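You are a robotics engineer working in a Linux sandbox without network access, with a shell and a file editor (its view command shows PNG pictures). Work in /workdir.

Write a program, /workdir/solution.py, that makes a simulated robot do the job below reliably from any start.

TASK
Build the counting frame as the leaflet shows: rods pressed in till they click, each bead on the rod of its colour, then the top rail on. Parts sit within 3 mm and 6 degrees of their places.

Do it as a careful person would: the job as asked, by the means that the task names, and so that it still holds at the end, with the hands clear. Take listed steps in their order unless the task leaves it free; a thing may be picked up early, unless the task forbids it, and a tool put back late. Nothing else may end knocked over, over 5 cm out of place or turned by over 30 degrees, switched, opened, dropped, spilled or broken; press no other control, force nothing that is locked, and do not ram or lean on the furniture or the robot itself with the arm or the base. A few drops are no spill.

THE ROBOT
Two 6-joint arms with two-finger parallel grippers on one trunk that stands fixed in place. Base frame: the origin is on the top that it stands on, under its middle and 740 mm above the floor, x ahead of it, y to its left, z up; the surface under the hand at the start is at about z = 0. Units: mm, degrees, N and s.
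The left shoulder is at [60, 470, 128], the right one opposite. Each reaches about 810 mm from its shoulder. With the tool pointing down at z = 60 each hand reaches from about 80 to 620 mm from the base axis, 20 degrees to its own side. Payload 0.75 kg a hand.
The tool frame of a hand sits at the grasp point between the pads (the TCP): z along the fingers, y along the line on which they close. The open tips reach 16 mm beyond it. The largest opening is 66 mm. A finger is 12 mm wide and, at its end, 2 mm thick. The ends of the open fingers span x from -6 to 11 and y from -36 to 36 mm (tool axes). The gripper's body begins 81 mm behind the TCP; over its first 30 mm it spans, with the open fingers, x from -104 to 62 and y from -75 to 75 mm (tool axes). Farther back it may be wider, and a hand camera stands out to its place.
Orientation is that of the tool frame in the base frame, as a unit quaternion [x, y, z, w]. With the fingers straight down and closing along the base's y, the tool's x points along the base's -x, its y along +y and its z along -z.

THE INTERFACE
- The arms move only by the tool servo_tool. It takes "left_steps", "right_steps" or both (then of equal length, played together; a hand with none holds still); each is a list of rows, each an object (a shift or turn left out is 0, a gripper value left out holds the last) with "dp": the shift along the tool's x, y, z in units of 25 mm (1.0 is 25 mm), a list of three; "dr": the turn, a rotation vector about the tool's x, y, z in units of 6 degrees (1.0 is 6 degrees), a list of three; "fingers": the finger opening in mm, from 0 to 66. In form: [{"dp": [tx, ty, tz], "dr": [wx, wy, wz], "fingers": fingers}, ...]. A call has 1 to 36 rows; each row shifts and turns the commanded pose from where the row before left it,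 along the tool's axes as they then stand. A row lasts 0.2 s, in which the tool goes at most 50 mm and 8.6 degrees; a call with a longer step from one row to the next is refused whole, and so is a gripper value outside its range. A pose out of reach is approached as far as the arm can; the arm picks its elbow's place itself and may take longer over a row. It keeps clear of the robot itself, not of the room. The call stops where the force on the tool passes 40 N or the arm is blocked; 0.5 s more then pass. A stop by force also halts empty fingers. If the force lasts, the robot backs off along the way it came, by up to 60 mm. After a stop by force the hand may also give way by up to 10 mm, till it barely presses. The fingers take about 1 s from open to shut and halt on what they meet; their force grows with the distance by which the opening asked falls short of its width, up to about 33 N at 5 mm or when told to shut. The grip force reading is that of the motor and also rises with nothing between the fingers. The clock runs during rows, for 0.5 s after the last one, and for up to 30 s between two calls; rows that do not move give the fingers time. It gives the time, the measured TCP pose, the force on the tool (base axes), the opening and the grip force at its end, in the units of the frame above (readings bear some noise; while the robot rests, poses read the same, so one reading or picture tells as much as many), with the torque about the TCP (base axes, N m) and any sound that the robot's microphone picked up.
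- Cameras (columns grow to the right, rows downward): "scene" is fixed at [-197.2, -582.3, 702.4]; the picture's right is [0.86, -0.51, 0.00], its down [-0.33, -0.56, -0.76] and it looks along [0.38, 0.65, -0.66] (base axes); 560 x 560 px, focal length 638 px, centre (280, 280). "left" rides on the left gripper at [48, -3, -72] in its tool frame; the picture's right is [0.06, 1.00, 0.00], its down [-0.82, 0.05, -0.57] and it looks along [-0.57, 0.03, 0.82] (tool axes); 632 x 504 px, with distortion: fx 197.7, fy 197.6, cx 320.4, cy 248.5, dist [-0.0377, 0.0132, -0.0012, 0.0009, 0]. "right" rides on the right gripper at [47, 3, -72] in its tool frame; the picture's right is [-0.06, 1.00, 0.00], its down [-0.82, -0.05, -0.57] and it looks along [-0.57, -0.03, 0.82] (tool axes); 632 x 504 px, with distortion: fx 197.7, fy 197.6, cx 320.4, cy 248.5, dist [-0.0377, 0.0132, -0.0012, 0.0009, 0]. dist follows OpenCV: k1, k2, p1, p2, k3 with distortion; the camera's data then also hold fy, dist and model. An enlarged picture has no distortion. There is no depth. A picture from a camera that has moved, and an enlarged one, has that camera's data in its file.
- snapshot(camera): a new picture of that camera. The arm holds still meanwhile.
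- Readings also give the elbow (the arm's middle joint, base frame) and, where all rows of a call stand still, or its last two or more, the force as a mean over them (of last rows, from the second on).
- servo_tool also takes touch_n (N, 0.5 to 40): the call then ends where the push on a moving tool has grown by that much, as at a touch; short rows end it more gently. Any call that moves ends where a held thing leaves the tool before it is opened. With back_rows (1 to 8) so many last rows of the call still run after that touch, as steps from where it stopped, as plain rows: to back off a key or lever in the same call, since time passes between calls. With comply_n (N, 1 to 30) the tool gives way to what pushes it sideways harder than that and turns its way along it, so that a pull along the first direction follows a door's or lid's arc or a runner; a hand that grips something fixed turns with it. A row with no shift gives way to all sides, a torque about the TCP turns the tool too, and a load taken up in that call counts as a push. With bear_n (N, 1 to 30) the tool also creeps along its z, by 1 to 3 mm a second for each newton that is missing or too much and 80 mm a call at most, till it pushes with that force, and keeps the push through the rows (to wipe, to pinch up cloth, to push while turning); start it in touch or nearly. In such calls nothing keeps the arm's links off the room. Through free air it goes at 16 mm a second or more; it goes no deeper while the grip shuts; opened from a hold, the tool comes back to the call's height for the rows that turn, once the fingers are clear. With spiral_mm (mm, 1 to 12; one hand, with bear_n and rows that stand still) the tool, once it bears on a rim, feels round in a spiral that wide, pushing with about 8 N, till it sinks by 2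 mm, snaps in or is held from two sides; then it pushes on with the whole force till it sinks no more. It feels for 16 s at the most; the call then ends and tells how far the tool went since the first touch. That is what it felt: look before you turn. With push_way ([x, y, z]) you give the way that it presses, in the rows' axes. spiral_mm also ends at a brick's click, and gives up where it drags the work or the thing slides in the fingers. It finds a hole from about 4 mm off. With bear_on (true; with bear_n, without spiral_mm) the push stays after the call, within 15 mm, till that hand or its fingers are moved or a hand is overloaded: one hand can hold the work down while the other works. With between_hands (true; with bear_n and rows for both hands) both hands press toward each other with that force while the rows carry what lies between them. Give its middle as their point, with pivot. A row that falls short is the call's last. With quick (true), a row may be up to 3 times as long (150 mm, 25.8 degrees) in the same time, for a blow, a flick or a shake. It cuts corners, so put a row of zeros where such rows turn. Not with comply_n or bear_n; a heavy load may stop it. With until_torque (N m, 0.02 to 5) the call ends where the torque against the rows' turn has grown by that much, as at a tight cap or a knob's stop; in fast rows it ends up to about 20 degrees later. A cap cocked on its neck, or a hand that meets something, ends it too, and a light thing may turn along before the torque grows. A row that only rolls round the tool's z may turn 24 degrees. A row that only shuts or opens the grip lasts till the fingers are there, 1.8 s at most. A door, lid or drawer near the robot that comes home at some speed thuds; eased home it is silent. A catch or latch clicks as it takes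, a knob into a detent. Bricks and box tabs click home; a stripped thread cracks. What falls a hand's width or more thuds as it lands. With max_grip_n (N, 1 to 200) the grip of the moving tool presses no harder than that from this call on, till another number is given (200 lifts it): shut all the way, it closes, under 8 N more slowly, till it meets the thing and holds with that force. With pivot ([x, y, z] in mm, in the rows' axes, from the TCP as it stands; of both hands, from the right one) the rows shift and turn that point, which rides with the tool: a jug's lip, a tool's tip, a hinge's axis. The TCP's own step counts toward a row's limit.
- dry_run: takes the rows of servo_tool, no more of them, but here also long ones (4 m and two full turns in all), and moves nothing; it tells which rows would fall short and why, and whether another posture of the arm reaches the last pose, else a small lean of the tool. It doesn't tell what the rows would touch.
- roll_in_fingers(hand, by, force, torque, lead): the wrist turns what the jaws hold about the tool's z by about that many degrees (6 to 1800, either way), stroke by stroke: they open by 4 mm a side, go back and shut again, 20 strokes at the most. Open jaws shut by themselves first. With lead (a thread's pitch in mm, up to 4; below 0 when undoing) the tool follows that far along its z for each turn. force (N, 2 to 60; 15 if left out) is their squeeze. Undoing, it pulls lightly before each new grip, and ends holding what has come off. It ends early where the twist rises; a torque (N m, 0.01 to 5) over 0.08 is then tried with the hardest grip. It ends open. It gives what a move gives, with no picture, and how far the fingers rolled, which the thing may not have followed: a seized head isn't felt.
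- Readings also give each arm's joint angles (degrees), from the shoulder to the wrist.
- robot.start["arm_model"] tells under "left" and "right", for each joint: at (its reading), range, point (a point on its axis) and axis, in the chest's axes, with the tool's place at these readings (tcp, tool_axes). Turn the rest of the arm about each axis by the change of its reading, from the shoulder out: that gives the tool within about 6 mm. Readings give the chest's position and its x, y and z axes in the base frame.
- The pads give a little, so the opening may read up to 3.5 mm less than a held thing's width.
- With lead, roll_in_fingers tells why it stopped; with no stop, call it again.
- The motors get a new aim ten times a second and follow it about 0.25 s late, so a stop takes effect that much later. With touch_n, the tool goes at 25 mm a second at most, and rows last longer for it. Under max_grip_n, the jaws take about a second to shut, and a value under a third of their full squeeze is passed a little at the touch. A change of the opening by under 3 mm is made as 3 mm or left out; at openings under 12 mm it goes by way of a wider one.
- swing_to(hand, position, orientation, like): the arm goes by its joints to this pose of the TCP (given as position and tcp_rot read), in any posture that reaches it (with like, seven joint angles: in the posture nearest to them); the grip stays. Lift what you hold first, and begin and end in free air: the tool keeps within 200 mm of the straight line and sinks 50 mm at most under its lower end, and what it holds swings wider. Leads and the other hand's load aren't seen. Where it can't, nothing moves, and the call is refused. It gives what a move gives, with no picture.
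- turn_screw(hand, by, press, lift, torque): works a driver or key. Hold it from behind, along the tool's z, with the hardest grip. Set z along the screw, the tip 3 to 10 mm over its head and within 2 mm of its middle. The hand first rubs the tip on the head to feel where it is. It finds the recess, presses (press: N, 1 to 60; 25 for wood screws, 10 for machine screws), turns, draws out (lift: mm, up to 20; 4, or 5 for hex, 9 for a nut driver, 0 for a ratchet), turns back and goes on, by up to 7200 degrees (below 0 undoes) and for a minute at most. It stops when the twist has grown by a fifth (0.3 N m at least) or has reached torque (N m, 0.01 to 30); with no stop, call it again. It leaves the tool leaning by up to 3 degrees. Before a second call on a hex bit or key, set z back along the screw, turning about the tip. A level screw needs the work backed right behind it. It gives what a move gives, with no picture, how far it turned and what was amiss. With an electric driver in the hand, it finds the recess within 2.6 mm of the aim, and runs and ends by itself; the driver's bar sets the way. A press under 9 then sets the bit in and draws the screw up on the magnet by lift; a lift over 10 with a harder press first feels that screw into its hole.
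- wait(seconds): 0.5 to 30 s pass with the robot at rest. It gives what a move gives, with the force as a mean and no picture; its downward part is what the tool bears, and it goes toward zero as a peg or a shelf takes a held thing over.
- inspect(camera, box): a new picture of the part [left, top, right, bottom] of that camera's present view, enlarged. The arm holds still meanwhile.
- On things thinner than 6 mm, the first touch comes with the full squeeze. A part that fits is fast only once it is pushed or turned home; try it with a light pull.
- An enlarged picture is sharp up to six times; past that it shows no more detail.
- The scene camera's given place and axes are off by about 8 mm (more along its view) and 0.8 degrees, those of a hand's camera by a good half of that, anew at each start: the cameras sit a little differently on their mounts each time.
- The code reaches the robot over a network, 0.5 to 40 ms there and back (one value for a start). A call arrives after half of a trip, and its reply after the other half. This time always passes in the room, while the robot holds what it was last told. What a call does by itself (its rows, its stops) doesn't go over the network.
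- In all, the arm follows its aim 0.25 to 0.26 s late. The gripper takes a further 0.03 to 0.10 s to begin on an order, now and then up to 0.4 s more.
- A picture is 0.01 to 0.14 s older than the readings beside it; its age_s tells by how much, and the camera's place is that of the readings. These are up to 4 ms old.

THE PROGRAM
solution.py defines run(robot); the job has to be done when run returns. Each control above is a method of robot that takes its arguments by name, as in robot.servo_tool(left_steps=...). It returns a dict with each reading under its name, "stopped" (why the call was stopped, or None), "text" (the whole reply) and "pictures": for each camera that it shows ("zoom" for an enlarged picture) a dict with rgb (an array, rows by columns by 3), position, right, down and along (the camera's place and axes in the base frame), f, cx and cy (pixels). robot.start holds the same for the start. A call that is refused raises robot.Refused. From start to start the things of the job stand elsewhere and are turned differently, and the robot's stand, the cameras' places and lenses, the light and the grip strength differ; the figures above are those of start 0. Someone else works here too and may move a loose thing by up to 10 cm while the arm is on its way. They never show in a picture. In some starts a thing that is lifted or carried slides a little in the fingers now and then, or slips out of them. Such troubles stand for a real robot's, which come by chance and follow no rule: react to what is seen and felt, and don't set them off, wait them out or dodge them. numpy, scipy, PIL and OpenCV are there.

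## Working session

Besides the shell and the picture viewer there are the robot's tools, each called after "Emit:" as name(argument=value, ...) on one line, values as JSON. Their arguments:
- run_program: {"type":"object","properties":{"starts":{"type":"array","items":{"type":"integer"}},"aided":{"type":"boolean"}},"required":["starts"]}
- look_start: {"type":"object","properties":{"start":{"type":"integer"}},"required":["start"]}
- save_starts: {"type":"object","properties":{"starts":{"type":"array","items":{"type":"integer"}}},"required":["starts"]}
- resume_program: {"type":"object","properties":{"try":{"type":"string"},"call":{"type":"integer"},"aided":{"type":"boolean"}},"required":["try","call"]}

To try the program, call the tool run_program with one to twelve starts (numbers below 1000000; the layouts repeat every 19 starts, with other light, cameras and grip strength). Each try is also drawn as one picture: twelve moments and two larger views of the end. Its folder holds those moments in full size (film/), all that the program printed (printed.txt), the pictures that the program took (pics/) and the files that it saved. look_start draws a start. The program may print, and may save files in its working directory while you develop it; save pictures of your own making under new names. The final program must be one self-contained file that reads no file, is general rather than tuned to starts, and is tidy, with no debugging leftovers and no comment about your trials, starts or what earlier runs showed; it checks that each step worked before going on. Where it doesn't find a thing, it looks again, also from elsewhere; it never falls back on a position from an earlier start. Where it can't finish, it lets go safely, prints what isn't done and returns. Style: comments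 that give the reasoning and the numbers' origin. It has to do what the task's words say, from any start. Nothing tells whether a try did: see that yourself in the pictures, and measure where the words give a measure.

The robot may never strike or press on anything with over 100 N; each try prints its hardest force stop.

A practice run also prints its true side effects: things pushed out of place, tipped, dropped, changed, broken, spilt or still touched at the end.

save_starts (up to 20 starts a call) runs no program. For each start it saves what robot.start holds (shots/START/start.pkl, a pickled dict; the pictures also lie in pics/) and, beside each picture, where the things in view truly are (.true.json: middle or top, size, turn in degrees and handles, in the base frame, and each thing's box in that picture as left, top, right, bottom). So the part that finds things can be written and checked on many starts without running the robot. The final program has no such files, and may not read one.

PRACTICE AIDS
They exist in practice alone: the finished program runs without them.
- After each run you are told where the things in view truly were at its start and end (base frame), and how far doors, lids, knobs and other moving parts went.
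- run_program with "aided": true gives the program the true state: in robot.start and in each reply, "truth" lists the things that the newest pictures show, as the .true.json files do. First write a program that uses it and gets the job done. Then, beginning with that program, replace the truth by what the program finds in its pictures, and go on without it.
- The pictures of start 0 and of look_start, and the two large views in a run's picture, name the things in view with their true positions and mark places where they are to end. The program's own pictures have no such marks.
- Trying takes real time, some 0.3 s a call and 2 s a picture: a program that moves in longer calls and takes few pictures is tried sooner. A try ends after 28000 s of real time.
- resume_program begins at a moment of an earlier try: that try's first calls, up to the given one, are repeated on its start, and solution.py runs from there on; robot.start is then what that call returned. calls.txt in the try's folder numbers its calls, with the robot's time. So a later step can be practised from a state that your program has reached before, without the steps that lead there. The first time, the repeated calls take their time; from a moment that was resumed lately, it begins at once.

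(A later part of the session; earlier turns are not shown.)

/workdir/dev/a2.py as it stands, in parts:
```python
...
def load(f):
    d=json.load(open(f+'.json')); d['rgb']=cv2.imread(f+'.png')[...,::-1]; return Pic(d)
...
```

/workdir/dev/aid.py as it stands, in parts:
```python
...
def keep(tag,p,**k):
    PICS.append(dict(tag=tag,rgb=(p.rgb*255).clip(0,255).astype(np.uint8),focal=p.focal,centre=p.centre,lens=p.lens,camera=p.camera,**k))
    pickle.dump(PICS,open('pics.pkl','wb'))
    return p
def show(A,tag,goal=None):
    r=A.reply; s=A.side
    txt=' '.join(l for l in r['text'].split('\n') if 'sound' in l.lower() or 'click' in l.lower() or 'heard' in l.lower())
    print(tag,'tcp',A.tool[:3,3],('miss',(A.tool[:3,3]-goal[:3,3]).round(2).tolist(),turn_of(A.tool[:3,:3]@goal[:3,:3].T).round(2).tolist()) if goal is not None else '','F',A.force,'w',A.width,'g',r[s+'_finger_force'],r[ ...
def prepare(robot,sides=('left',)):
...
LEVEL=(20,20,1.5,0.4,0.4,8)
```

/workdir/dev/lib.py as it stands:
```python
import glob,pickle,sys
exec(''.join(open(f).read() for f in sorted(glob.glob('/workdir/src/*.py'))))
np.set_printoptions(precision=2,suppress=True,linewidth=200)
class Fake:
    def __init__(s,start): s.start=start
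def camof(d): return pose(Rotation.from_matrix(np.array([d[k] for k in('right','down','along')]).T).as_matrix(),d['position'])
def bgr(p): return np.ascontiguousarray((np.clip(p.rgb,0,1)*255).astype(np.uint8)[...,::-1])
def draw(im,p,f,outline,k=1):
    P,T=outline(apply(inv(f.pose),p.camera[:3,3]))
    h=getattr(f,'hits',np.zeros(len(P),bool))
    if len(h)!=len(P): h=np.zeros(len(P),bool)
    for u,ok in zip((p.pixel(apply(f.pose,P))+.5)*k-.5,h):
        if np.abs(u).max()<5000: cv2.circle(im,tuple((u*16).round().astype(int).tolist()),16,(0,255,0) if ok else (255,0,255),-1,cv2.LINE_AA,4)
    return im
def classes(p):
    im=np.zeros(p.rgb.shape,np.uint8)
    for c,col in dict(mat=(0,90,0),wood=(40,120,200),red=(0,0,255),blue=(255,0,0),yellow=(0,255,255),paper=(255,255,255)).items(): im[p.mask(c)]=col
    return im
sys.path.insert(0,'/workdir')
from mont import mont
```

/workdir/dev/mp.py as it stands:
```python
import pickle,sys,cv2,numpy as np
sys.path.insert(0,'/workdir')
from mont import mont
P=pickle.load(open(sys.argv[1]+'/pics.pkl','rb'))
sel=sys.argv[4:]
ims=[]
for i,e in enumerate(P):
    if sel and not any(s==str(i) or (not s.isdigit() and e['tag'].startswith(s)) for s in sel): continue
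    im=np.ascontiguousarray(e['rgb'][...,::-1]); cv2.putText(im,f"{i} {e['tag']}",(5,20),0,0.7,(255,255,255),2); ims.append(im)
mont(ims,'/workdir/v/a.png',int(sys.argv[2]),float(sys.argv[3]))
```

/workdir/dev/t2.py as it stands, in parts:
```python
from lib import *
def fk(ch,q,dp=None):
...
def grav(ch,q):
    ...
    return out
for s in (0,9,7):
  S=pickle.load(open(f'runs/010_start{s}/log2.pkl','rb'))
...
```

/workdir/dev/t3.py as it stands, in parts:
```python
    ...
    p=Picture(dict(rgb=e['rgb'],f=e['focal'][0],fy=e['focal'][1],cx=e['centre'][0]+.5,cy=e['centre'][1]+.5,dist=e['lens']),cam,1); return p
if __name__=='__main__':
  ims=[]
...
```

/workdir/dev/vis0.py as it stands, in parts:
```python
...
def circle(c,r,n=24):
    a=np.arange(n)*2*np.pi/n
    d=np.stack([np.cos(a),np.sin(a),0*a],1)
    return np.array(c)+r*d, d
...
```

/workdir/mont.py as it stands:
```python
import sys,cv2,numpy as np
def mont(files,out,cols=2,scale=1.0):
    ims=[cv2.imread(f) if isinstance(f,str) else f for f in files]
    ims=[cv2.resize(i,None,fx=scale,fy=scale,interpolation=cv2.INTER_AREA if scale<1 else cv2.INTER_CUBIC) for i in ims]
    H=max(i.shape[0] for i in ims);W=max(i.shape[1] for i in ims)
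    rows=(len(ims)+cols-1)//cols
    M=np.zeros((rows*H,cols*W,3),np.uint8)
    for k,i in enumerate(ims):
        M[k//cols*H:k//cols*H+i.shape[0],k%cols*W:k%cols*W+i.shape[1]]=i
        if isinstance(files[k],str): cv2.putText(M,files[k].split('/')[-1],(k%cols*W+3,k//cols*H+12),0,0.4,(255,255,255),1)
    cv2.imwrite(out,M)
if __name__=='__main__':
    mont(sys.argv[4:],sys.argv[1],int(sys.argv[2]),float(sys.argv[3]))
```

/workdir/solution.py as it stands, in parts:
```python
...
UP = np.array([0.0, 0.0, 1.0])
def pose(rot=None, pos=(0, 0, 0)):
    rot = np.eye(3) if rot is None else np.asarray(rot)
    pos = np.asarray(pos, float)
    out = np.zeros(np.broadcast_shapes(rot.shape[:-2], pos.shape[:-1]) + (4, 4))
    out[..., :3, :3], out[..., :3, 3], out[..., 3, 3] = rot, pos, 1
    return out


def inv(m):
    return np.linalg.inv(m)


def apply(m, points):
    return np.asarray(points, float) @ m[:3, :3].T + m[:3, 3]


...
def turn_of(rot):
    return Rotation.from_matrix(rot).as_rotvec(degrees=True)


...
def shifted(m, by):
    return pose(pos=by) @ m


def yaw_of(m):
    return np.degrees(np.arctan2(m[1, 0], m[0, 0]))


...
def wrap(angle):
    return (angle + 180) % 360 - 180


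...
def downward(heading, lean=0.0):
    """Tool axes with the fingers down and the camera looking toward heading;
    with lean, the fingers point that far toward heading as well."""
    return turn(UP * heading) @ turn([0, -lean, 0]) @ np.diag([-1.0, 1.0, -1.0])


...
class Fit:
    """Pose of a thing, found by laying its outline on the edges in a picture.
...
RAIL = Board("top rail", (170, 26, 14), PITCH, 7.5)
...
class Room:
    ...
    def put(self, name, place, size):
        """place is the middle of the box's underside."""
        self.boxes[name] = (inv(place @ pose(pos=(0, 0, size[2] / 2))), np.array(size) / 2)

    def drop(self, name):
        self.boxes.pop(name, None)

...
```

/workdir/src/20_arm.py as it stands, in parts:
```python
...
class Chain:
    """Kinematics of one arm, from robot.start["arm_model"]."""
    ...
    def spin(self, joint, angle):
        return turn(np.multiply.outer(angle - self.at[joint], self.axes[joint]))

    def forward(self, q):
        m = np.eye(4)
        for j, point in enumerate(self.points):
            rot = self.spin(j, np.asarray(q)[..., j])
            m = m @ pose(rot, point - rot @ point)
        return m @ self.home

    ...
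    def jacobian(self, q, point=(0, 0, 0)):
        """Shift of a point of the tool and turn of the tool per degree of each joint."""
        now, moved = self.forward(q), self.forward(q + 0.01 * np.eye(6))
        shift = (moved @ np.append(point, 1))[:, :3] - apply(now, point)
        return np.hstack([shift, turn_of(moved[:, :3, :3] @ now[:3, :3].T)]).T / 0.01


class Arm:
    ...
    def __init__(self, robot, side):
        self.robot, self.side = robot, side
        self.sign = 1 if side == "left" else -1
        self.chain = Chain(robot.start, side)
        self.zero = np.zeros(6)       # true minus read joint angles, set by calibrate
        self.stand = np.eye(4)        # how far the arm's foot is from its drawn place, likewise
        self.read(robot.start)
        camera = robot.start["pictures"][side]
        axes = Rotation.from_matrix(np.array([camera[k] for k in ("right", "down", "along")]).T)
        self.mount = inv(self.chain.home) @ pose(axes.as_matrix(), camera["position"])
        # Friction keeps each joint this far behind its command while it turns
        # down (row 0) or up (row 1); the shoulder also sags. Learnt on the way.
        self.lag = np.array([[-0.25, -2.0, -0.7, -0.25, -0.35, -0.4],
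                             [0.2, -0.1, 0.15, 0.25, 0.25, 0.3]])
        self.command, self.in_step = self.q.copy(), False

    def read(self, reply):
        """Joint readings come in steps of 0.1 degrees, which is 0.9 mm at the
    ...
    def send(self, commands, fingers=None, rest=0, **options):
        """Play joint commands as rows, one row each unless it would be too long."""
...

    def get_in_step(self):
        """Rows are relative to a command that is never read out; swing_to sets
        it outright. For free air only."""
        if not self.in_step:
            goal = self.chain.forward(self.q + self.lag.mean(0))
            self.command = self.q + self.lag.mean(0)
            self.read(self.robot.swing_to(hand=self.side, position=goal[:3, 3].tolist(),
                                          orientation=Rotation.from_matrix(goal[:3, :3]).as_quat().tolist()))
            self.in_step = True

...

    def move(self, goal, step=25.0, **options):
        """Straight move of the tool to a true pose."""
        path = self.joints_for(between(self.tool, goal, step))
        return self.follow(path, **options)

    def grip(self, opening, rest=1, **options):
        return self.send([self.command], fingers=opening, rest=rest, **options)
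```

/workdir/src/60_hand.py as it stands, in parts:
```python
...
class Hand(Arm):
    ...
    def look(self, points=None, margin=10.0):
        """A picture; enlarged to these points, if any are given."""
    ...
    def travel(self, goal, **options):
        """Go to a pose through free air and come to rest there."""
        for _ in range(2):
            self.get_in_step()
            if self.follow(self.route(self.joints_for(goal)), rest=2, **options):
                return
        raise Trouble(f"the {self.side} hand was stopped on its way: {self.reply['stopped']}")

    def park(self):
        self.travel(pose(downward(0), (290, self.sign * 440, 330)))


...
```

```bash
cd /workdir && cat > dev/t5.py <<'E'
from lib import *
exec(open('dev/t2.py').read().split('for s in (0,9,7)')[0].split('from lib import *')[1])
def plot(sets,name):
    im=np.full((2*330,3*520,3),255,np.uint8)
    for j,S in enumerate(sets):
        allx=np.concatenate([s[0] for s in S]);ally=np.concatenate([s[1] for s in S]);x0,x1,y0,y1=allx.min(),allx.max(),ally.min(),ally.max()
        ox,oy=j%3*520,j//3*330
        for x,y,c in S:
            for a,b in zip(x,y): cv2.circle(im,(int(ox+50+(a-x0)/(x1-x0+1e-9)*450),int(oy+305-(b-y0)/(y1-y0)*290)),2,c,-1)
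        for t,p in ((f'{y1:.2f}',(ox,oy+15)),(f'{y0:.2f}',(ox,oy+305)),(f'{x0:.2f}',(ox+50,oy+322)),(f'{x1:.2f} j{j}',(ox+440,oy+322))): cv2.putText(im,t,p,0,.45,(0,0,0))
    cv2.imwrite(name,im)
if __name__=='__main__':
  sets=[[] for _ in range(6)]
  for s in (7,9):
    S=pickle.load(open(f'runs/012_start{s}/log.pkl','rb'))
    for side in('left','right'):
        ch=Chain(S['start'],side); o=[e for e in S['out'] if e['side']==side and e['kind']!='travel']
        q,q0,cmd=(np.array([e[k] for e in o]) for k in('q','q0','cmd')); G=grav(ch,q); e=cmd-q; fast=np.array([x['kind']=='fast' for x in o])
        tau=np.array([ch.jacobian(x['q']).T@np.r_[x['F']*180/np.pi/1000,x['M']] for x in o])
        print(s,side)
        for j in range(6):
            t=f'  j{j}'
            for sg in(-1,1):
                k=(q-q0)[:,j]*sg>0.3; A=np.c_[np.ones(k.sum()),G[k,j] if j in(1,2,3,4) else 0*G[k,j]]; c=np.linalg.lstsq(A,e[k,j],rcond=None)[0]; r=e[k,j]-A@c
                t+=f' | dir {sg} {c} sd {r.std():.3f} fast-slow {r[fast[k]].mean()-r[~fast[k]].mean():.2f}'
                sets[j].append((G[k,j] if j in(1,2,3,4) else q[k,j],e[k,j],{(7,'left'):(255,0,0),(7,'right'):(0,160,0),(9,'left'):(0,0,255),(9,'right'):(0,0,0)}[s,side]))
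            A=np.c_[np.ones(len(o)),tau[:,j],G[:,j]];c=np.linalg.lstsq(A,e[:,j],rcond=None)[0]
            print(t,'| e~tau',c,'%.3f'%(e[:,j]-A@c).std())
  plot(sets,'v/a.png')
E
python3 dev/t5.py
```

```text
7 left
  j0 | dir -1 [-0.23  0.  ] sd 0.239 fast-slow -0.16 | dir 1 [0.17 0.  ] sd 0.290 fast-slow -0.17 | e~tau [-0.03 -0.41  0.  ] 0.293
  j1 | dir -1 [-0.59 -0.24] sd 0.184 fast-slow -0.02 | dir 1 [ 0.28 -0.07] sd 0.186 fast-slow 0.02 | e~tau [-0.18 -0.29 -0.11] 0.594
  j2 | dir -1 [ 2.42 -0.84] sd 0.287 fast-slow -0.18 | dir 1 [-1.13  0.32] sd 0.205 fast-slow 0.12 | e~tau [ 1.68 -0.15 -0.52] 0.279
  j3 | dir -1 [-0.11 -0.93] sd 0.139 fast-slow 0.06 | dir 1 [ 0.18 -0.72] sd 0.118 fast-slow -0.09 | e~tau [ 0.05 -0.03 -1.15] 0.198
  j4 | dir -1 [-0.18 -0.46] sd 0.181 fast-slow -0.08 | dir 1 [ 0.19 -0.27] sd 0.190 fast-slow 0.02 | e~tau [ 0.   -0.03 -0.52] 0.253
  j5 | dir -1 [-0.19  0.  ] sd 0.273 fast-slow -0.15 | dir 1 [0.1 0. ] sd 0.362 fast-slow -0.08 | e~tau [  -0.2    -2.28 1429.03] 0.318
7 right
  j0 | dir -1 [-0.14  0.  ] sd 0.194 fast-slow -0.03 | dir 1 [0.16 0.  ] sd 0.181 fast-slow 0.08 | e~tau [ 0.02 -0.16  0.  ] 0.227
  j1 | dir -1 [-0.49 -0.25] sd 0.182 fast-slow -0.05 | dir 1 [ 0.37 -0.09] sd 0.135 fast-slow -0.04 | e~tau [-0.07 -0.3  -0.13] 0.598
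  j2 | dir -1 [ 0.36 -0.3 ] sd 0.225 fast-slow 0.00 | dir 1 [ 0.35 -0.08] sd 0.169 fast-slow 0.07 | e~tau [ 1.01 -0.14 -0.35] 0.240
  j3 | dir -1 [-0.15 -0.81] sd 0.153 fast-slow 0.01 | dir 1 [ 0.15 -0.59] sd 0.120 fast-slow 0.02 | e~tau [ 0.07  0.   -1.54] 0.194
  j4 | dir -1 [-0.23 -0.48] sd 0.215 fast-slow -0.00 | dir 1 [0.22 0.3 ] sd 0.178 fast-slow 0.09 | e~tau [ 0.02 -0.08 -0.23] 0.283
  j5 | dir -1 [-0.14  0.  ] sd 0.198 fast-slow 0.11 | dir 1 [0.12 0.  ] sd 0.263 fast-slow -0.03 | e~tau [   -0.04    -1.69 -2394.01] 0.244
9 left
  j0 | dir -1 [-0.09  0.  ] sd 0.158 fast-slow -0.03 | dir 1 [0.09 0.  ] sd 0.160 fast-slow -0.06 | e~tau [ 0.02 -0.09  0.  ] 0.170
  j1 | dir -1 [-0.64 -0.21] sd 0.187 fast-slow 0.08 | dir 1 [ 0.43 -0.08] sd 0.179 fast-slow 0.11 | e~tau [-0.06 -0.33 -0.14] 0.719
  j2 | dir -1 [ 0.13 -0.24] sd 0.124 fast-slow -0.01 | dir 1 [-9.8   2.59] sd 0.494 fast-slow -0.03 | e~tau [-3.36 -0.12  0.77] 0.393
  j3 | dir -1 [-0.11 -0.54] sd 0.108 fast-slow -0.05 | dir 1 [0.05 0.05] sd 0.157 fast-slow -0.02 | e~tau [ 0.01 -0.25 -0.51] 0.161
  j4 | dir -1 [-0.07 -0.  ] sd 0.280 fast-slow 0.14 | dir 1 [ 0.23 -0.49] sd 0.217 fast-slow 0.07 | e~tau [ 0.06 -0.07 -0.25] 0.263
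  j5 | dir -1 [-0.17  0.  ] sd 0.187 fast-slow -0.07 | dir 1 [0.18 0.  ] sd 0.200 fast-slow -0.05 | e~tau [   0.01   -3.56 -339.8 ] 0.216
9 right
  j0 | dir -1 [-0.12  0.  ] sd 0.134 fast-slow -0.03 | dir 1 [0.15 0.  ] sd 0.171 fast-slow 0.06 | e~tau [ 0.03 -0.26  0.  ] 0.183
  j1 | dir -1 [-0.76 -0.22] sd 0.101 fast-slow 0.02 | dir 1 [ 0.54 -0.1 ] sd 0.118 fast-slow 0.00 | e~tau [-0.09 -0.41 -0.13] 0.687
  j2 | dir -1 [-0.39 -0.08] sd 0.124 fast-slow -0.09 | dir 1 [ 0.93 -0.25] sd 0.125 fast-slow 0.01 | e~tau [ 0.71 -0.13 -0.28] 0.167
  j3 | dir -1 [-0.18  0.1 ] sd 0.155 fast-slow -0.02 | dir 1 [ 0.12 -0.44] sd 0.101 fast-slow 0.08 | e~tau [ 0.01  0.09 -0.57] 0.175
  j4 | dir -1 [-0.2  -0.32] sd 0.168 fast-slow -0.00 | dir 1 [ 0.24 -0.34] sd 0.140 fast-slow 0.06 | e~tau [ 0.04 -0.06 -0.51] 0.236
  j5 | dir -1 [-0.14  0.  ] sd 0.212 fast-slow 0.02 | dir 1 [0.13 0.  ] sd 0.255 fast-slow 0.08 | e~tau [ -0.    -0.86 207.56] 0.258
```

View /workdir/v/a.png

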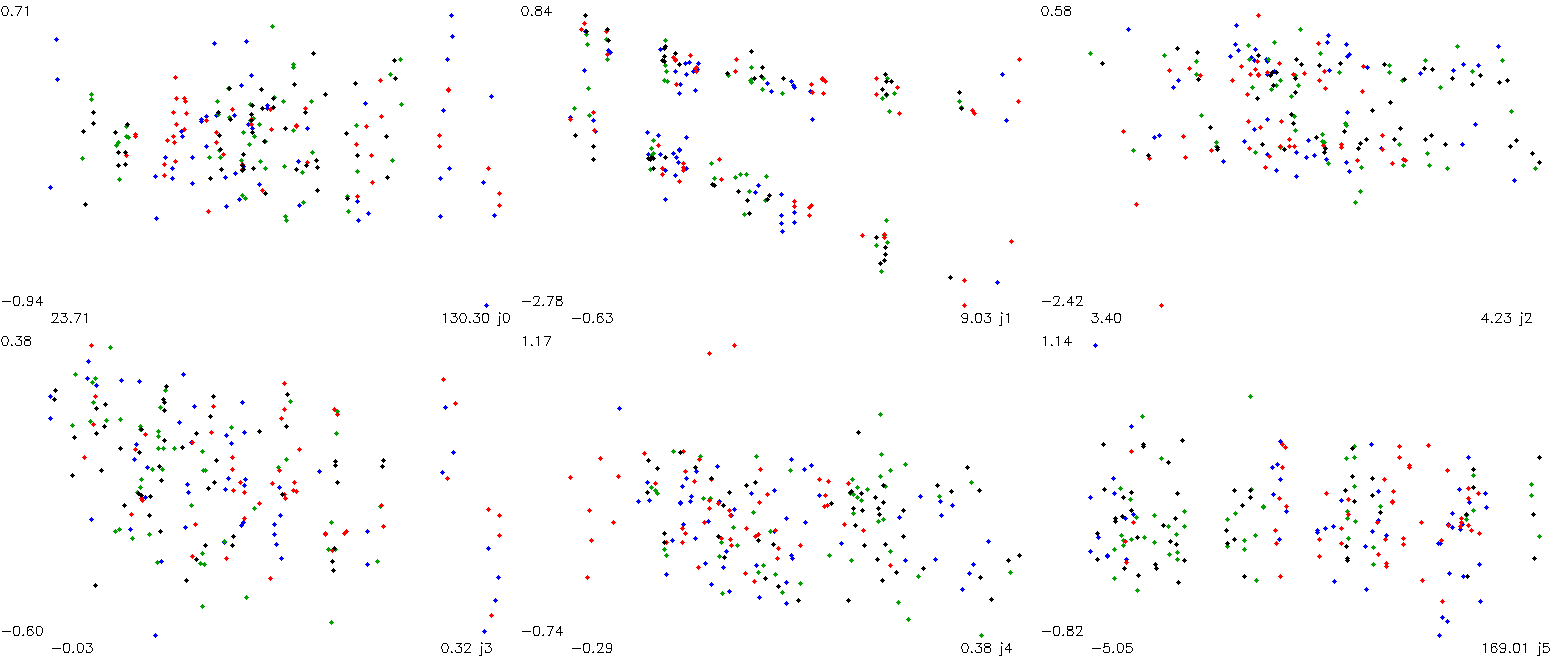

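```bash
cd /workdir && cat > dev/t6.py <<'E'
from t5 import *
S=pickle.load(open(f'runs/012_start9/log.pkl','rb'))
ch=Chain(S['start'],'left')
for e in S['out'][:40]:
    tau=ch.jacobian(e['q']).T@np.r_[np.array(e['F'])*180/np.pi/1000,e['M']]
    print(e['kind'][:4],(e['q']).round(0),'dq',(e['q']-e['q0']).round(1),'e',(e['cmd']-e['q']).round(2),'tau',tau.round(2))
E
python3 dev/t6.py
```

```text
trav [ 53.  12.  71. -13. 105. 125.] dq [0. 0. 0. 0. 0. 0.] e [-0.01 -0.12 -1.2   0.03  0.12  0.01] tau [-0.97  0.8   3.99  0.1   2.84 -0.02]
fast [ 54.  11.  69. -11. 107. 123.] dq [ 1.  -0.8 -1.9  1.6  2.2 -1.5] e [ 0.23 -1.94 -0.52 -0.04 -0.   -0.06] tau [ 0.1   1.35 -0.66 -0.06 -1.15  0.04]
fast [ 51.  13.  71. -14. 104. 126.] dq [-2.2  2.5  2.5 -2.7 -2.9  2.5] e [-0.   -0.06 -0.05 -0.31 -0.07  0.46] tau [ 0.57 -1.61 -0.99  0.18  0.37 -0.04]
fast [ 51.  14.  69. -14. 104. 126.] dq [-0.   0.3 -2.1 -0.1 -0.1  0.3] e [ 0.02 -0.38 -1.   -0.24  0.07  0.2 ] tau [-0.4   0.92  3.5   0.23  2.37  0.02]
fast [ 54.  11.  71. -11. 107. 124.] dq [ 2.3 -2.9  2.2  2.6  2.6 -2.3] e [ 0.09 -1.9  -0.24  0.16  0.47 -0.45] tau [ 0.71 -0.1  -4.06 -0.15 -3.26  0.08]
trav [ 52.   9.  86. -16. 105. 140.] dq [0. 0. 0. 0. 0. 0.] e [-0.31 -1.9  -0.13 -0.06 -0.01 -0.15] tau [ 1.02  0.1  -3.47  0.03 -2.05 -0.07]
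slow [ 51.  10.  85. -14. 104. 138.] dq [-1.1  1.4 -1.6  1.4 -1.2 -1.4] e [-0.14  0.05 -0.9   0.15  0.08 -0.04] tau [-0.24  0.21  3.23  0.27  2.3   0.01]
slow [ 53.   8.  87. -17. 107. 141.] dq [ 2.2 -2.4  2.1 -2.7  2.8  2.8] e [ 0.02 -1.92  0.01 -0.16  0.3   0.17] tau [ 0.98  0.6  -3.3   0.02 -2.74 -0.07]
slow [ 51.   8.  87. -14. 107. 141.] dq [-2.2 -0.1  0.1  2.7  0.2  0.2] e [-0.2  -1.78 -0.09  0.17  0.08 -0.01] tau [ 0.97  0.35 -3.45 -0.07 -2.25  0.04]
slow [ 53.  10.  85. -17. 104. 139.] dq [ 2.   2.8 -2.4 -2.6 -2.6 -2.9] e [ 0.16 -0.15 -0.68 -0.23 -0.36 -0.06] tau [-0.97  0.39  3.21  0.1   2.15 -0.02]
trav [ 75.  -5. 104. -22.  72.  70.] dq [0. 0. 0. 0. 0. 0.] e [ 0.07 -1.67  0.01 -0.12 -0.32 -0.17] tau [ 0.59  0.63 -2.2   0.01 -1.68  0.09]
fast [ 76.  -6. 102. -23.  74.  71.] dq [ 0.9 -1.5 -1.5 -0.9  1.7  1. ] e [ 0.17 -1.54 -0.93 -0.53  0.26  0.45] tau [-0.14  2.56  2.23  0.52 -0.07 -0.02]
fast [ 74.  -3. 104. -21.  71.  69.] dq [-1.9  2.8  2.3  2.2 -2.9 -2.1] e [-0.29  0.05 -0.21  0.27  0.11 -0.43] tau [ 0.16 -1.49 -1.59 -0.3  -0.06 -0.01]
fast [ 74.  -6. 104. -21.  74.  68.] dq [-0.2 -2.8  0.1  0.3  2.8 -0.5] e [-0.08 -1.56 -0.27 -0.07  0.27  0.1 ] tau [ 0.68  0.48 -2.51 -0.21 -2.17  0.  ]
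fast [ 76.  -3. 102. -24.  71.  71.] dq [ 2.3  2.8 -2.3 -2.9 -2.7  3.1] e [ 0.06  0.01 -0.96 -0.17 -0.01  0.05] tau [-1.27  1.01  3.81  0.31  2.32 -0.  ]
trav [ 43.  -4.  90. -10.  95.  94.] dq [0. 0. 0. 0. 0. 0.] e [-0.17 -1.47 -1.2   0.06  0.5   0.17] tau [ 0.04  2.12  1.57  0.13 -0.49 -0.02]
slow [ 44.  -2.  91. -11.  94.  92.] dq [ 1.3  1.6  0.5 -1.5 -1.  -1.2] e [ 0.02 -0.14  0.28 -0.11 -0.34 -0.2 ] tau [-0.27 -1.17 -1.57 -0.27 -0.34  0.01]
slow [42. -5. 89. -9. 96. 95.] dq [-2.3 -2.9 -1.9  3.   2.5  2.8] e [-0.09 -1.66 -0.77 -0.08  0.18 -0.01] tau [ 0.36  1.96  1.64  0.37 -0.34 -0.02]
slow [42. -5. 88. -9. 96. 92.] dq [-0.1 -0.1 -0.3 -0.1  0.2 -2.9] e [-0.04 -1.54 -0.51 -0.   -0.01 -0.1 ] tau [-0.    1.52  0.95  0.1  -0.56 -0.01]
slow [ 44.  -3.  91. -12.  93.  95.] dq [ 2.3  2.8  2.6 -3.  -3.   2.8] e [ 0.03  0.04 -0.1   0.03 -0.04  0.09] tau [-0.03 -1.49 -1.56 -0.16  0.08 -0.  ]
trav [ 83. -31. 115.  -8. 105. 140.] dq [0. 0. 0. 0. 0. 0.] e [ 0.24 -0.86  0.08  0.15  0.08  0.52] tau [-0.04  0.08 -2.93 -0.5  -1.87  0.  ]
fast [ 82. -30. 116.  -9. 104. 141.] dq [-1.1  1.3  0.8 -1.4 -1.2  1.7] e [ 0.07  0.27 -0.04 -0.2  -0.13  0.1 ] tau [-0.14 -0.62 -1.27 -0.25  0.41 -0.07]
fast [ 84. -33. 114.  -6. 107. 138.] dq [ 2.3 -3.3 -2.2  2.7  2.6 -2.8] e [ 0.18 -0.79 -0.8   0.05  0.27 -0.09] tau [-0.19  1.02  1.21 -0.15 -0.87  0.07]
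fast [ 85. -33. 114.  -6. 104. 138.] dq [ 0.3 -0.1 -0.1  0.1 -2.6 -0. ] e [-0.13 -0.71 -0.65 -0.02 -0.11 -0.08] tau [-0.14  0.96  0.47 -0.13 -0.32 -0.03]
fast [ 82. -30. 116.  -9. 107. 141.] dq [-2.6  3.4  2.4 -2.9  2.4  3. ] e [ 0.08  0.31 -0.1  -0.12  0.45 -0.08] tau [ 0.04 -0.75 -1.2  -0.17 -0.19  0.04]
trav [ 98. -29. 133.  -2.  67.  10.] dq [0. 0. 0. 0. 0. 0.] e [ 0.01  0.39 -0.16  0.23 -0.15 -0.57] tau [-0.05 -0.98 -1.59 -0.1   0.06  0.  ]
slow [ 97. -31. 131.  -3.  66.  12.] dq [-0.9 -1.7 -1.4 -1.6 -1.2  1.8] e [-0.33 -1.06 -0.91  0.03 -0.29 -0.06] tau [ 0.19  1.61  1.54  0.2   0.11 -0.02]
slow [ 99. -28. 133.  -0.  69.   9.] dq [ 2.   3.   2.1  2.6  2.4 -2.7] e [ 0.07  0.34 -0.03  0.38  0.28 -0.33] tau [-0.14 -1.09 -1.55 -0.23 -0.47 -0.02]
slow [ 99. -31. 133.  -0.  69.  11.] dq [-0.  -2.8  0.1  0.4  0.3  2.2] e [ 0.08 -1.23 -0.1   0.    0.01  0.42] tau [ 0.2   0.28 -1.75  0.07 -1.33 -0.02]
slow [ 96. -28. 131.  -3.  66.   9.] dq [-2.3  3.  -2.2 -2.8 -2.9 -2.4] e [-0.03  0.18 -0.92 -0.19 -0.05 -0.19] tau [0.27 0.75 3.21 0.38 1.86 0.03]
trav [129. -51. 136. -10. 104. 132.] dq [0. 0. 0. 0. 0. 0.] e [-0.35 -0.65 -0.16  0.03  0.46 -0.52] tau [ 0.15 -0.2  -2.63 -0.38 -1.35 -0.04]
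fast [130. -50. 134. -11. 103. 131.] dq [ 1.6  1.1 -1.5 -1.3 -1.1 -0.8] e [-0.37  0.74 -0.88 -0.14 -0.3  -0.6 ] tau [-0.35  0.14  3.31  0.35  1.82 -0.02]
fast [128. -53. 136.  -8. 105. 134.] dq [-2.6 -3.2  2.1  2.9  2.4  2.5] e [-0.17 -0.46  0.02  0.    0.34 -0.08] tau [ 0.34 -0.04 -2.43  0.12 -1.54 -0.  ]
fast [127. -53. 134.  -8. 103. 133.] dq [-0.3 -0.1 -2.2  0.3 -2.5 -0.4] e [ 0.12 -0.35 -0.78 -0.34 -0.16  0.29] tau [0.09 0.58 1.56 0.57 0.37 0.  ]
fast [130. -50. 136. -11. 105. 131.] dq [ 2.8  3.4  2.2 -3.2  2.6 -2.5] e [-0.3   0.66  0.05 -0.12  0.26 -0.19] tau [-0.07 -0.67 -0.92 -0.31  0.27 -0.05]
trav [55. -7. 92. -5. 94. 85.] dq [0. 0. 0. 0. 0. 0.] e [-0.14 -0.18 -0.7   0.14 -0.2  -0.02] tau [0.36 0.94 3.81 0.34 2.07 0.01]
slow [55. -5. 91. -3. 92. 84.] dq [ 0.9  1.8 -1.3  1.7 -1.2 -1.5] e [ 0.23 -0.03 -0.79 -0.13 -0.17 -0.18] tau [0.01 0.59 3.5  0.02 2.31 0.03]
slow [53. -8. 93. -6. 95. 86.] dq [-2.2 -2.9  2.2 -2.8  2.7  2.7] e [-0.02 -1.55 -0.01 -0.33  0.13  0.13] tau [ 0.33 -0.35 -3.69 -0.01 -2.28 -0.05]
slow [56. -5. 91. -3. 92. 87.] dq [ 2.3  3.  -2.3  2.6 -2.6  0.2] e [ 0.06 -0.12 -0.76  0.08 -0.24 -0.07] tau [-0.63  0.9   3.58 -0.31  2.17  0.01]
slow [53. -8. 93. -6. 95. 84.] dq [-2.2 -3.   2.4 -2.7  2.4 -2.8] e [-0.13 -1.48 -0.18 -0.22  0.34 -0.29] tau [ 0.24 -0.34 -3.73 -0.03 -2.55  0.02]
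```

```bash
cd /workdir && python3 - <<'E'
def sub(f,a,b,n=1):
    s=open(f).read(); assert a in s,(f,a); open(f,'w').write(s.replace(a,b))
f='src/20_arm.py'
s=open(f).read()
i=s.index('        # Friction keeps each joint'); j=s.index('        self.command, self.in_step = self.q.copy(), False\n\n    def read')
s=s[:i]+s[j:]
i=s.index('    def get_in_step'); j=s.index('    def move(')
s=s[:i]+'''    def lag(self, q):
        """How far friction keeps each joint behind its command while its angle
        falls (row 0) or grows (row 1). The shoulder also sags, the more the
        farther out the elbow and the hand are."""
        shoulder, elbow = self.chain.points[1:3]
        outward = self.chain.spin(0, q[0]) @ np.cross(self.chain.axes[1], UP)
        upper = self.chain.spin(0, q[0]) @ self.chain.spin(1, q[1]) @ (elbow - shoulder)
        load = (0.85 * upper + 1.3 * (self.chain.forward(q)[:3, 3] - shoulder)) @ outward / 100
        return np.array([[-0.15, -0.6 - 0.22 * load, -0.72, -0.17, -0.2, -0.15],
                         [0.15, 0.4 - 0.085 * load, -0.03, 0.1, 0.2, 0.15]])

    def get_in_step(self):
        """Rows are relative to a command that is never read out, and its tally
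        here drifts; swing_to sets it outright. Midway in the play, nothing moves."""
        self.command = self.q + self.lag(self.q).mean(0)
        goal = self.chain.forward(self.command)
        self.read(self.robot.swing_to(hand=self.side, position=goal[:3, 3].tolist(),
                                      orientation=Rotation.from_matrix(goal[:3, :3]).as_quat().tolist()))
        self.in_step = True

    def follow(self, path, **options):
        """Go through joint angles, each joint commanded ahead by its lag. A
        joint that is already in place keeps its command and so stays put."""
        reached, command, commands = self.q, self.command, []
        for q in path:
            moves = np.abs(q - reached) > 0.06
            command = np.where(moves, q + np.where(q > reached, *self.lag(q)[::-1]), command)
            reached = np.where(moves, q, reached)
            commands.append(command)
        return self.send(commands, **options)

    def trim(self, goal, point=(0, 0, 0), within=0.5, high=1.2):
        """Bring a point of the tool to where the goal pose puts it. A joint that
        slips comes to rest about a mm off at random, so waist (sideways), shoulder
        (height) and wrist (in and out) are each asked again only while they are off."""
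        joints = [0, 1, 4]
        for n in range(16):
            miss = apply(goal, point) - apply(self.tool, point)
            levers = self.chain.jacobian(self.q + self.zero, point)[:3, joints]
            change = np.linalg.solve(levers, miss)
            # The shoulder's share is let be while the height is good, so the others make up for it.
            if abs(miss[2]) < high:
                change = np.insert(np.linalg.solve(levers[:2, [0, 2]], miss[:2]), 1, 0)
            off = np.abs(change) * np.linalg.norm(levers, axis=0) > within * (1 + n / 16)
            if not off.any():
                self.trims = n
                return True
            way = np.sign(change)
            asked = self.q[joints] + change + np.where(way > 0, *self.lag(self.q)[::-1, joints])
            # One that hasn't answered yet is asked a little harder.
            asked = way * np.maximum(way * asked, way * self.command[joints] + 0.07)
            command = self.command.copy()
            command[joints] = np.where(off, asked, command[joints])
            if not self.send([command]):
                break
        self.trims = 99
        return False

'''+s[j:]
open(f,'w').write(s)
sub('src/60_hand.py','''            self.get_in_step()
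''','''            if not self.in_step:
                self.get_in_step()
''')
E
cat > dev/e11.py <<'E'
def run(robot):
    room,H,P,M=prepare(robot,('left','right')); base=P['counting frame base'][0]; rail=P['top rail'][0]
    A=H['left']; rng=np.random.default_rng(0)
    for k in range(14):
        tip=np.array([0,0,86. if k%2 else 10])
        g=pose(downward(rng.uniform(-60,60)),apply(base,[rng.uniform(-80,80),rng.uniform(-30,30),170]))
        A.travel(shifted(g,UP*25)); A.get_in_step(); A.move(g,step=8); m0=apply(A.tool,tip)-apply(g,tip)
        A.trim(g,tip); m1=apply(A.tool,tip)-apply(g,tip); out=[]
        for d in range(3):
            c=A.command.copy(); c[1]+=0.3; A.send([c]); out.append(apply(A.tool,tip)-apply(g,tip))
        print(m0,A.trims,m1,np.array(out).ravel())
    A.grip(44)
    hd=wrap(2*yaw_of(rail))/2
    A.travel(pose(downward(hd),rail[:3,3]+UP*130))
    p=keep('rail',A.look(apply(rail,RAIL.corners)),place=rail)
    f=Fit(p,RAIL.outline,rail,LEVEL,5); print('rail',f.support,f.pose[:3,3],turn_of(f.pose[:3,:3]),f.doubt); rail=f.pose
    g=pose(downward(hd),rail[:3,3]+UP*19); A.move(shifted(g,UP*25),step=15); A.trim(shifted(g,UP*25))
    keep('railhole',A.look(apply(rail,RAIL.holes[1:2]),margin=15),place=rail)
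    A.move(g,step=8);A.trim(g); show(A,'at rail',g); A.grip(0,rest=2); show(A,'shut',g); own=inv(A.tool)@rail
    A.move(shifted(g,UP*130),step=10,rest=2); show(A,'lifted',shifted(g,UP*130))
    keep('railheld',A.look(),tool=A.tool,own=own)
    A.move(g,step=10); A.grip(44,rest=2); A.move(shifted(g,UP*100)); A.park()
    A=H['right']; A.grip(46)
    for i in (0,1,2):
        b=P['bead'][i]; room.drop(f'bead {i}')
        A.travel(pose(downward(0),b[:3,3]+UP*90))
        keep('bead',A.look(b[None,:3,3]+UP*7,margin=28),place=b)
        g=pose(downward(0),b[:3,3]+UP*18); A.move(g,step=10); A.trim(g); show(A,'at bead',g)
        keep('beadopen',A.look(b[None,:3,3]+UP*7,margin=28),place=b)
        A.grip(0,rest=2); show(A,'shut',g); own=inv(A.tool)@b
        A.move(shifted(g,UP*130),step=10,rest=2); show(A,'lifted',shifted(g,UP*130))
        keep('beadheld',A.look(apply(A.tool,[[0,0,10]]),margin=28),tool=A.tool,own=own)
        A.move(shifted(g,UP*1),step=10); A.grip(46,rest=2); A.move(shifted(g,UP*70))
E
cat src/*.py dev/aid.py dev/e11.py > solution.py
```

```text
(no output)
```

Emit:
run_program(starts=[7], aided=true)

```text
start 7: the program ran to its end; ended at 272 s after 207 calls; force stops 0; side effects: none; picture: runs/013_start7/film.png
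truly, at the start (base frame, mm): counting frame base middle [161.0, 103.0, 14.0], turned 64.0 degrees; top rail middle [181.0, 345.0, 7.0], turned 51.0 degrees; bead middle [136.0, -168.0, 12.0], turned -56.0 degrees; bead middle [164.0, -216.0, 12.0], turned -56.0 degrees; bead middle [196.0, -262.0, 12.0], turned -56.0 degrees; bead middle [179.0, -136.0, 12.0], turned -56.0 degrees; bead middle [214.0, -179.0, 12.0], turned -56.0 degrees; bead middle [245.0, -233.0, 12.0], turned -56.0 degrees; bead middle [231.0, -101.0, 12.0], turned -56.0 degrees; bead middle [265.0, -151.0, 12.0], turned -56.0 degrees; bead middle [294.0, -198.0, 12.0], turned -56.0 degrees; rod middle [332.0, 268.0, 69.0], turned -97.0 degrees; rod middle [325.0, 218.0, 69.0], turned -97.0 degrees; rod middle [319.0, 168.0, 69.0], turned -97.0 degrees; leaflet middle [528.0, 69.0, 133.0], turned -89.0 degrees; rod block middle [325.0, 218.0, 14.0], turned -97.0 degrees
truly, at the end (base frame, mm): counting frame base middle [161.0, 103.0, 14.0], turned 64.0 degrees; top rail middle [180.0, 345.0, 7.0], turned 50.0 degrees; bead middle [135.0, -167.0, 12.0], turned -56.0 degrees; bead middle [164.0, -215.0, 12.0], turned -55.0 degrees; bead middle [197.0, -261.0, 12.0], turned -56.0 degrees; bead middle [179.0, -136.0, 12.0], turned -56.0 degrees; bead middle [214.0, -179.0, 12.0], turned -56.0 degrees; bead middle [245.0, -233.0, 12.0], turned -56.0 degrees; bead middle [231.0, -100.0, 12.0], turned -56.0 degrees; bead middle [265.0, -151.0, 12.0], turned -56.0 degrees; bead middle [294.0, -198.0, 12.0], turned -56.0 degrees; rod middle [332.0, 268.0, 69.0], turned -97.0 degrees; rod middle [325.0, 218.0, 69.0], turned -97.0 degrees; rod middle [319.0, 168.0, 69.0], turned -97.0 degrees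; bead tray middle [214.0, -183.0, 6.0], turned -56.0 degrees; rod block middle [325.0, 218.0, 14.0], turned -97.0 degrees
2] 1 [-0.17  0.2  -0.77] [-0.27  0.36 -3.4  -0.29  0.42 -5.9  -0.38  0.53 -7.64]
[ 0.83 -1.44  0.12] 3 [ 0.12 -0.1   0.37] [-0.35 -0.76  0.39  0.23 -1.17  0.47  0.52 -1.    0.35]
[-0.61 -0.29  0.13] 1 [ 0.08 -0.15 -0.63] [ 0.16 -0.25 -3.43  0.29 -0.11 -6.02  0.26 -0.2  -8.72]
[-0.45 -0.82  1.2 ] 9 [-0.46 -0.51 -0.16] [-1.33  1.6  -0.3  -1.42  1.6  -0.3  -1.3   1.42 -0.42]
[-0.07 -0.   -0.36] 0 [-0.07 -0.   -0.36] [-0.01  0.13 -2.69 -0.09 -0.02 -4.74  0.11 -0.05 -7.11]
[-0.13 -0.35 -0.08] 0 [-0.13 -0.35 -0.08] [-0.16 -0.35 -2.14 -0.12  0.25 -3.22 -0.24  0.41 -5.18]
[ 0.07 -0.65  1.1 ] 4 [ 0.04  0.21 -0.23] [ 0.26  0.26 -0.6   0.15  0.39 -0.64  0.15  0.39 -0.64]
[-0.05 -1.45  1.38] 1 [-0.42  0.29 -0.58] [-0.92  1.46 -2.94 -1.1   2.36 -5.22 -1.43  3.12 -6.39]
[ 1.1  -1.51  0.31] 1 [-0.42 -0.04 -0.35] [-0.86  0.8  -1.58 -1.33  0.72 -2.53 -1.39  0.79 -5.12]
[0.72 0.61 0.72] 2 [ 0.6  -0.12 -0.95] [ 0.58 -0.14 -1.74  0.28  0.39 -4.27 -0.88  0.33 -6.73]
rail 1.0 [182.77 345.62   0.3 ] [-0.01  0.05 50.71] [0.09 0.1  0.27 0.39 0.28 0.04]
at rail tcp [183.06 345.53  18.34] ('miss', [0.29, -0.09, -0.97], [0.01, 0.08, 0.17]) F [-2.1  0.4  2.3] w 44.1 g 0.1  
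shut tcp [183.07 346.46  18.18] ('miss', [0.29, 0.85, -1.12], [0.25, 0.08, 0.33]) F [ 3.6 -0.4  5.3] w 25.4 g 26.4  
lifted tcp [180.1  345.19 148.45] ('miss', [-2.67, -0.43, -0.85], [0.13, -0.08, -0.02]) F [ 1.8  0.6 -9.5] w 25.4 g 27.1  
at bead tcp [ 138.79 -166.95   22.15] ('miss', [-0.07, 0.06, 0.15], [-0.13, -0.19, 0.09]) F [2.  1.7 5.1] w 46.0 g 0.0  
shut tcp [ 138.84 -167.02   21.33] ('miss', [-0.02, -0.01, -0.67], [-0.06, -0.11, 0.05]) F [ 0.6  5.8 11.2] w 32.8 g 27.1  
lifted tcp [ 136.96 -168.36  152.11] ('miss', [-1.9, -1.35, 0.11], [0.06, -0.0, 0.21]) F [ 0.3  0.2 -8.1] w 32.8 g 26.7  
at bead tcp [ 166.96 -214.65   22.3 ] ('miss', [0.13, 0.37, 0.3], [0.38, -0.17, 0.46]) F [ 3.7  9.5 -1.6] w 45.6 g 0.1  
shut tcp [ 167.32 -214.92   22.24] ('miss', [0.48, 0.1, 0.24], [0.33, -0.39, 0.45]) F [ 2.7  4.3 -0.8] w 32.8 g 27.1  
lifted tcp [ 165.37 -215.34  152.19] ('miss', [-1.47, -0.32, 0.19], [-0.08, 0.02, 0.16]) F [-0.2 -0.7 -7.7] w 32.8 g 27.1  
at bead tcp [ 199.32 -261.06   22.2 ] ('miss', [0.5, -0.03, 0.2], [-0.08, -0.18, -0.18]) F [-0.7  1.3  4.6] w 45.6 g 0.1  
shut tcp [ 199.32 -261.24   22.11] ('miss', [0.5, -0.2, 0.11], [-0.1, -0.17, 0.08]) F [ 0.2 -0.1  6.2] w 32.8 g 26.6  
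lifted tcp [ 197.62 -261.3   152.86] ('miss', [-1.2, -0.26, 0.86], [0.05, -0.05, 0.02]) F [ 0.8 -0.1 -7.1] w 32.8 g 26.9
```

```bash
cd /workdir && cat runs/013_start7/printed.txt | head -24; python3 dev/mp.py runs/013_start7 4 0.65
```

```text
left cal 8 [ 0.    0.38 -0.32 -0.37 -0.08 -0.38] [ 45.89  -2.81 -66.91] [163.97 103.98] 63.98435631206085 [0.69 0.7  0.39 0.7  0.32 0.35 0.3  0.33]
right cal 8 [ 0.72 -0.94 -0.04 -1.83 -0.37  1.43] [ 50.36   0.87 -71.99] [163.97 103.98] 63.9762067456683 [0.15 0.13 0.3  0.24 0.22 0.19 0.23 0.25]
[0.63 0.23 0.72] 2 [-0.51 -0.12  0.72] [-0.6  -0.2   0.72 -0.62 -0.13  0.72 -0.89 -0.37  0.71]
[ 0.6   0.74 -0.  ] 4 [ 0.11 -0.34  0.53] [0.56 0.94 0.68 0.47 1.19 0.77 0.78 1.13 0.68]
[ 0.69 -0.33  0.3 ] 4 [-0.1  -0.03  0.19] [0.9  0.51 0.24 0.8  0.47 0.29 0.91 0.3  0.3 ]
[0.41 0.59 0.17] 1 [-0.02  0.33 -0.28] [-0.2   0.55 -2.29 -0.3   0.84 -4.26 -0.42  1.11 -6.35]
[0.09 0.03 1.52] 1 [-0.17  0.2  -0.77] [-0.27  0.36 -3.4  -0.29  0.42 -5.9  -0.38  0.53 -7.64]
[ 0.83 -1.44  0.12] 3 [ 0.12 -0.1   0.37] [-0.35 -0.76  0.39  0.23 -1.17  0.47  0.52 -1.    0.35]
[-0.61 -0.29  0.13] 1 [ 0.08 -0.15 -0.63] [ 0.16 -0.25 -3.43  0.29 -0.11 -6.02  0.26 -0.2  -8.72]
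[-0.45 -0.82  1.2 ] 9 [-0.46 -0.51 -0.16] [-1.33  1.6  -0.3  -1.42  1.6  -0.3  -1.3   1.42 -0.42]
[-0.07 -0.   -0.36] 0 [-0.07 -0.   -0.36] [-0.01  0.13 -2.69 -0.09 -0.02 -4.74  0.11 -0.05 -7.11]
[-0.13 -0.35 -0.08] 0 [-0.13 -0.35 -0.08] [-0.16 -0.35 -2.14 -0.12  0.25 -3.22 -0.24  0.41 -5.18]
[ 0.07 -0.65  1.1 ] 4 [ 0.04  0.21 -0.23] [ 0.26  0.26 -0.6   0.15  0.39 -0.64  0.15  0.39 -0.64]
[-0.05 -1.45  1.38] 1 [-0.42  0.29 -0.58] [-0.92  1.46 -2.94 -1.1   2.36 -5.22 -1.43  3.12 -6.39]
[ 1.1  -1.51  0.31] 1 [-0.42 -0.04 -0.35] [-0.86  0.8  -1.58 -1.33  0.72 -2.53 -1.39  0.79 -5.12]
[0.72 0.61 0.72] 2 [ 0.6  -0.12 -0.95] [ 0.58 -0.14 -1.74  0.28  0.39 -4.27 -0.88  0.33 -6.73]
rail 1.0 [182.77 345.62   0.3 ] [-0.01  0.05 50.71] [0.09 0.1  0.27 0.39 0.28 0.04]
at rail tcp [183.06 345.53  18.34] ('miss', [0.29, -0.09, -0.97], [0.01, 0.08, 0.17]) F [-2.1  0.4  2.3] w 44.1 g 0.1  
shut tcp [183.07 346.46  18.18] ('miss', [0.29, 0.85, -1.12], [0.25, 0.08, 0.33]) F [ 3.6 -0.4  5.3] w 25.4 g 26.4  
lifted tcp [180.1  345.19 148.45] ('miss', [-2.67, -0.43, -0.85], [0.13, -0.08, -0.02]) F [ 1.8  0.6 -9.5] w 25.4 g 27.1  
at bead tcp [ 138.79 -166.95   22.15] ('miss', [-0.07, 0.06, 0.15], [-0.13, -0.19, 0.09]) F [2.  1.7 5.1] w 46.0 g 0.0  
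shut tcp [ 138.84 -167.02   21.33] ('miss', [-0.02, -0.01, -0.67], [-0.06, -0.11, 0.05]) F [ 0.6  5.8 11.2] w 32.8 g 27.1  
lifted tcp [ 136.96 -168.36  152.11] ('miss', [-1.9, -1.35, 0.11], [0.06, -0.0, 0.21]) F [ 0.3  0.2 -8.1] w 32.8 g 26.7  
at bead tcp [ 166.96 -214.65   22.3 ] ('miss', [0.13, 0.37, 0.3], [0.38, -0.17, 0.46]) F [ 3.7  9.5 -1.6] w 45.6 g 0.1  
```

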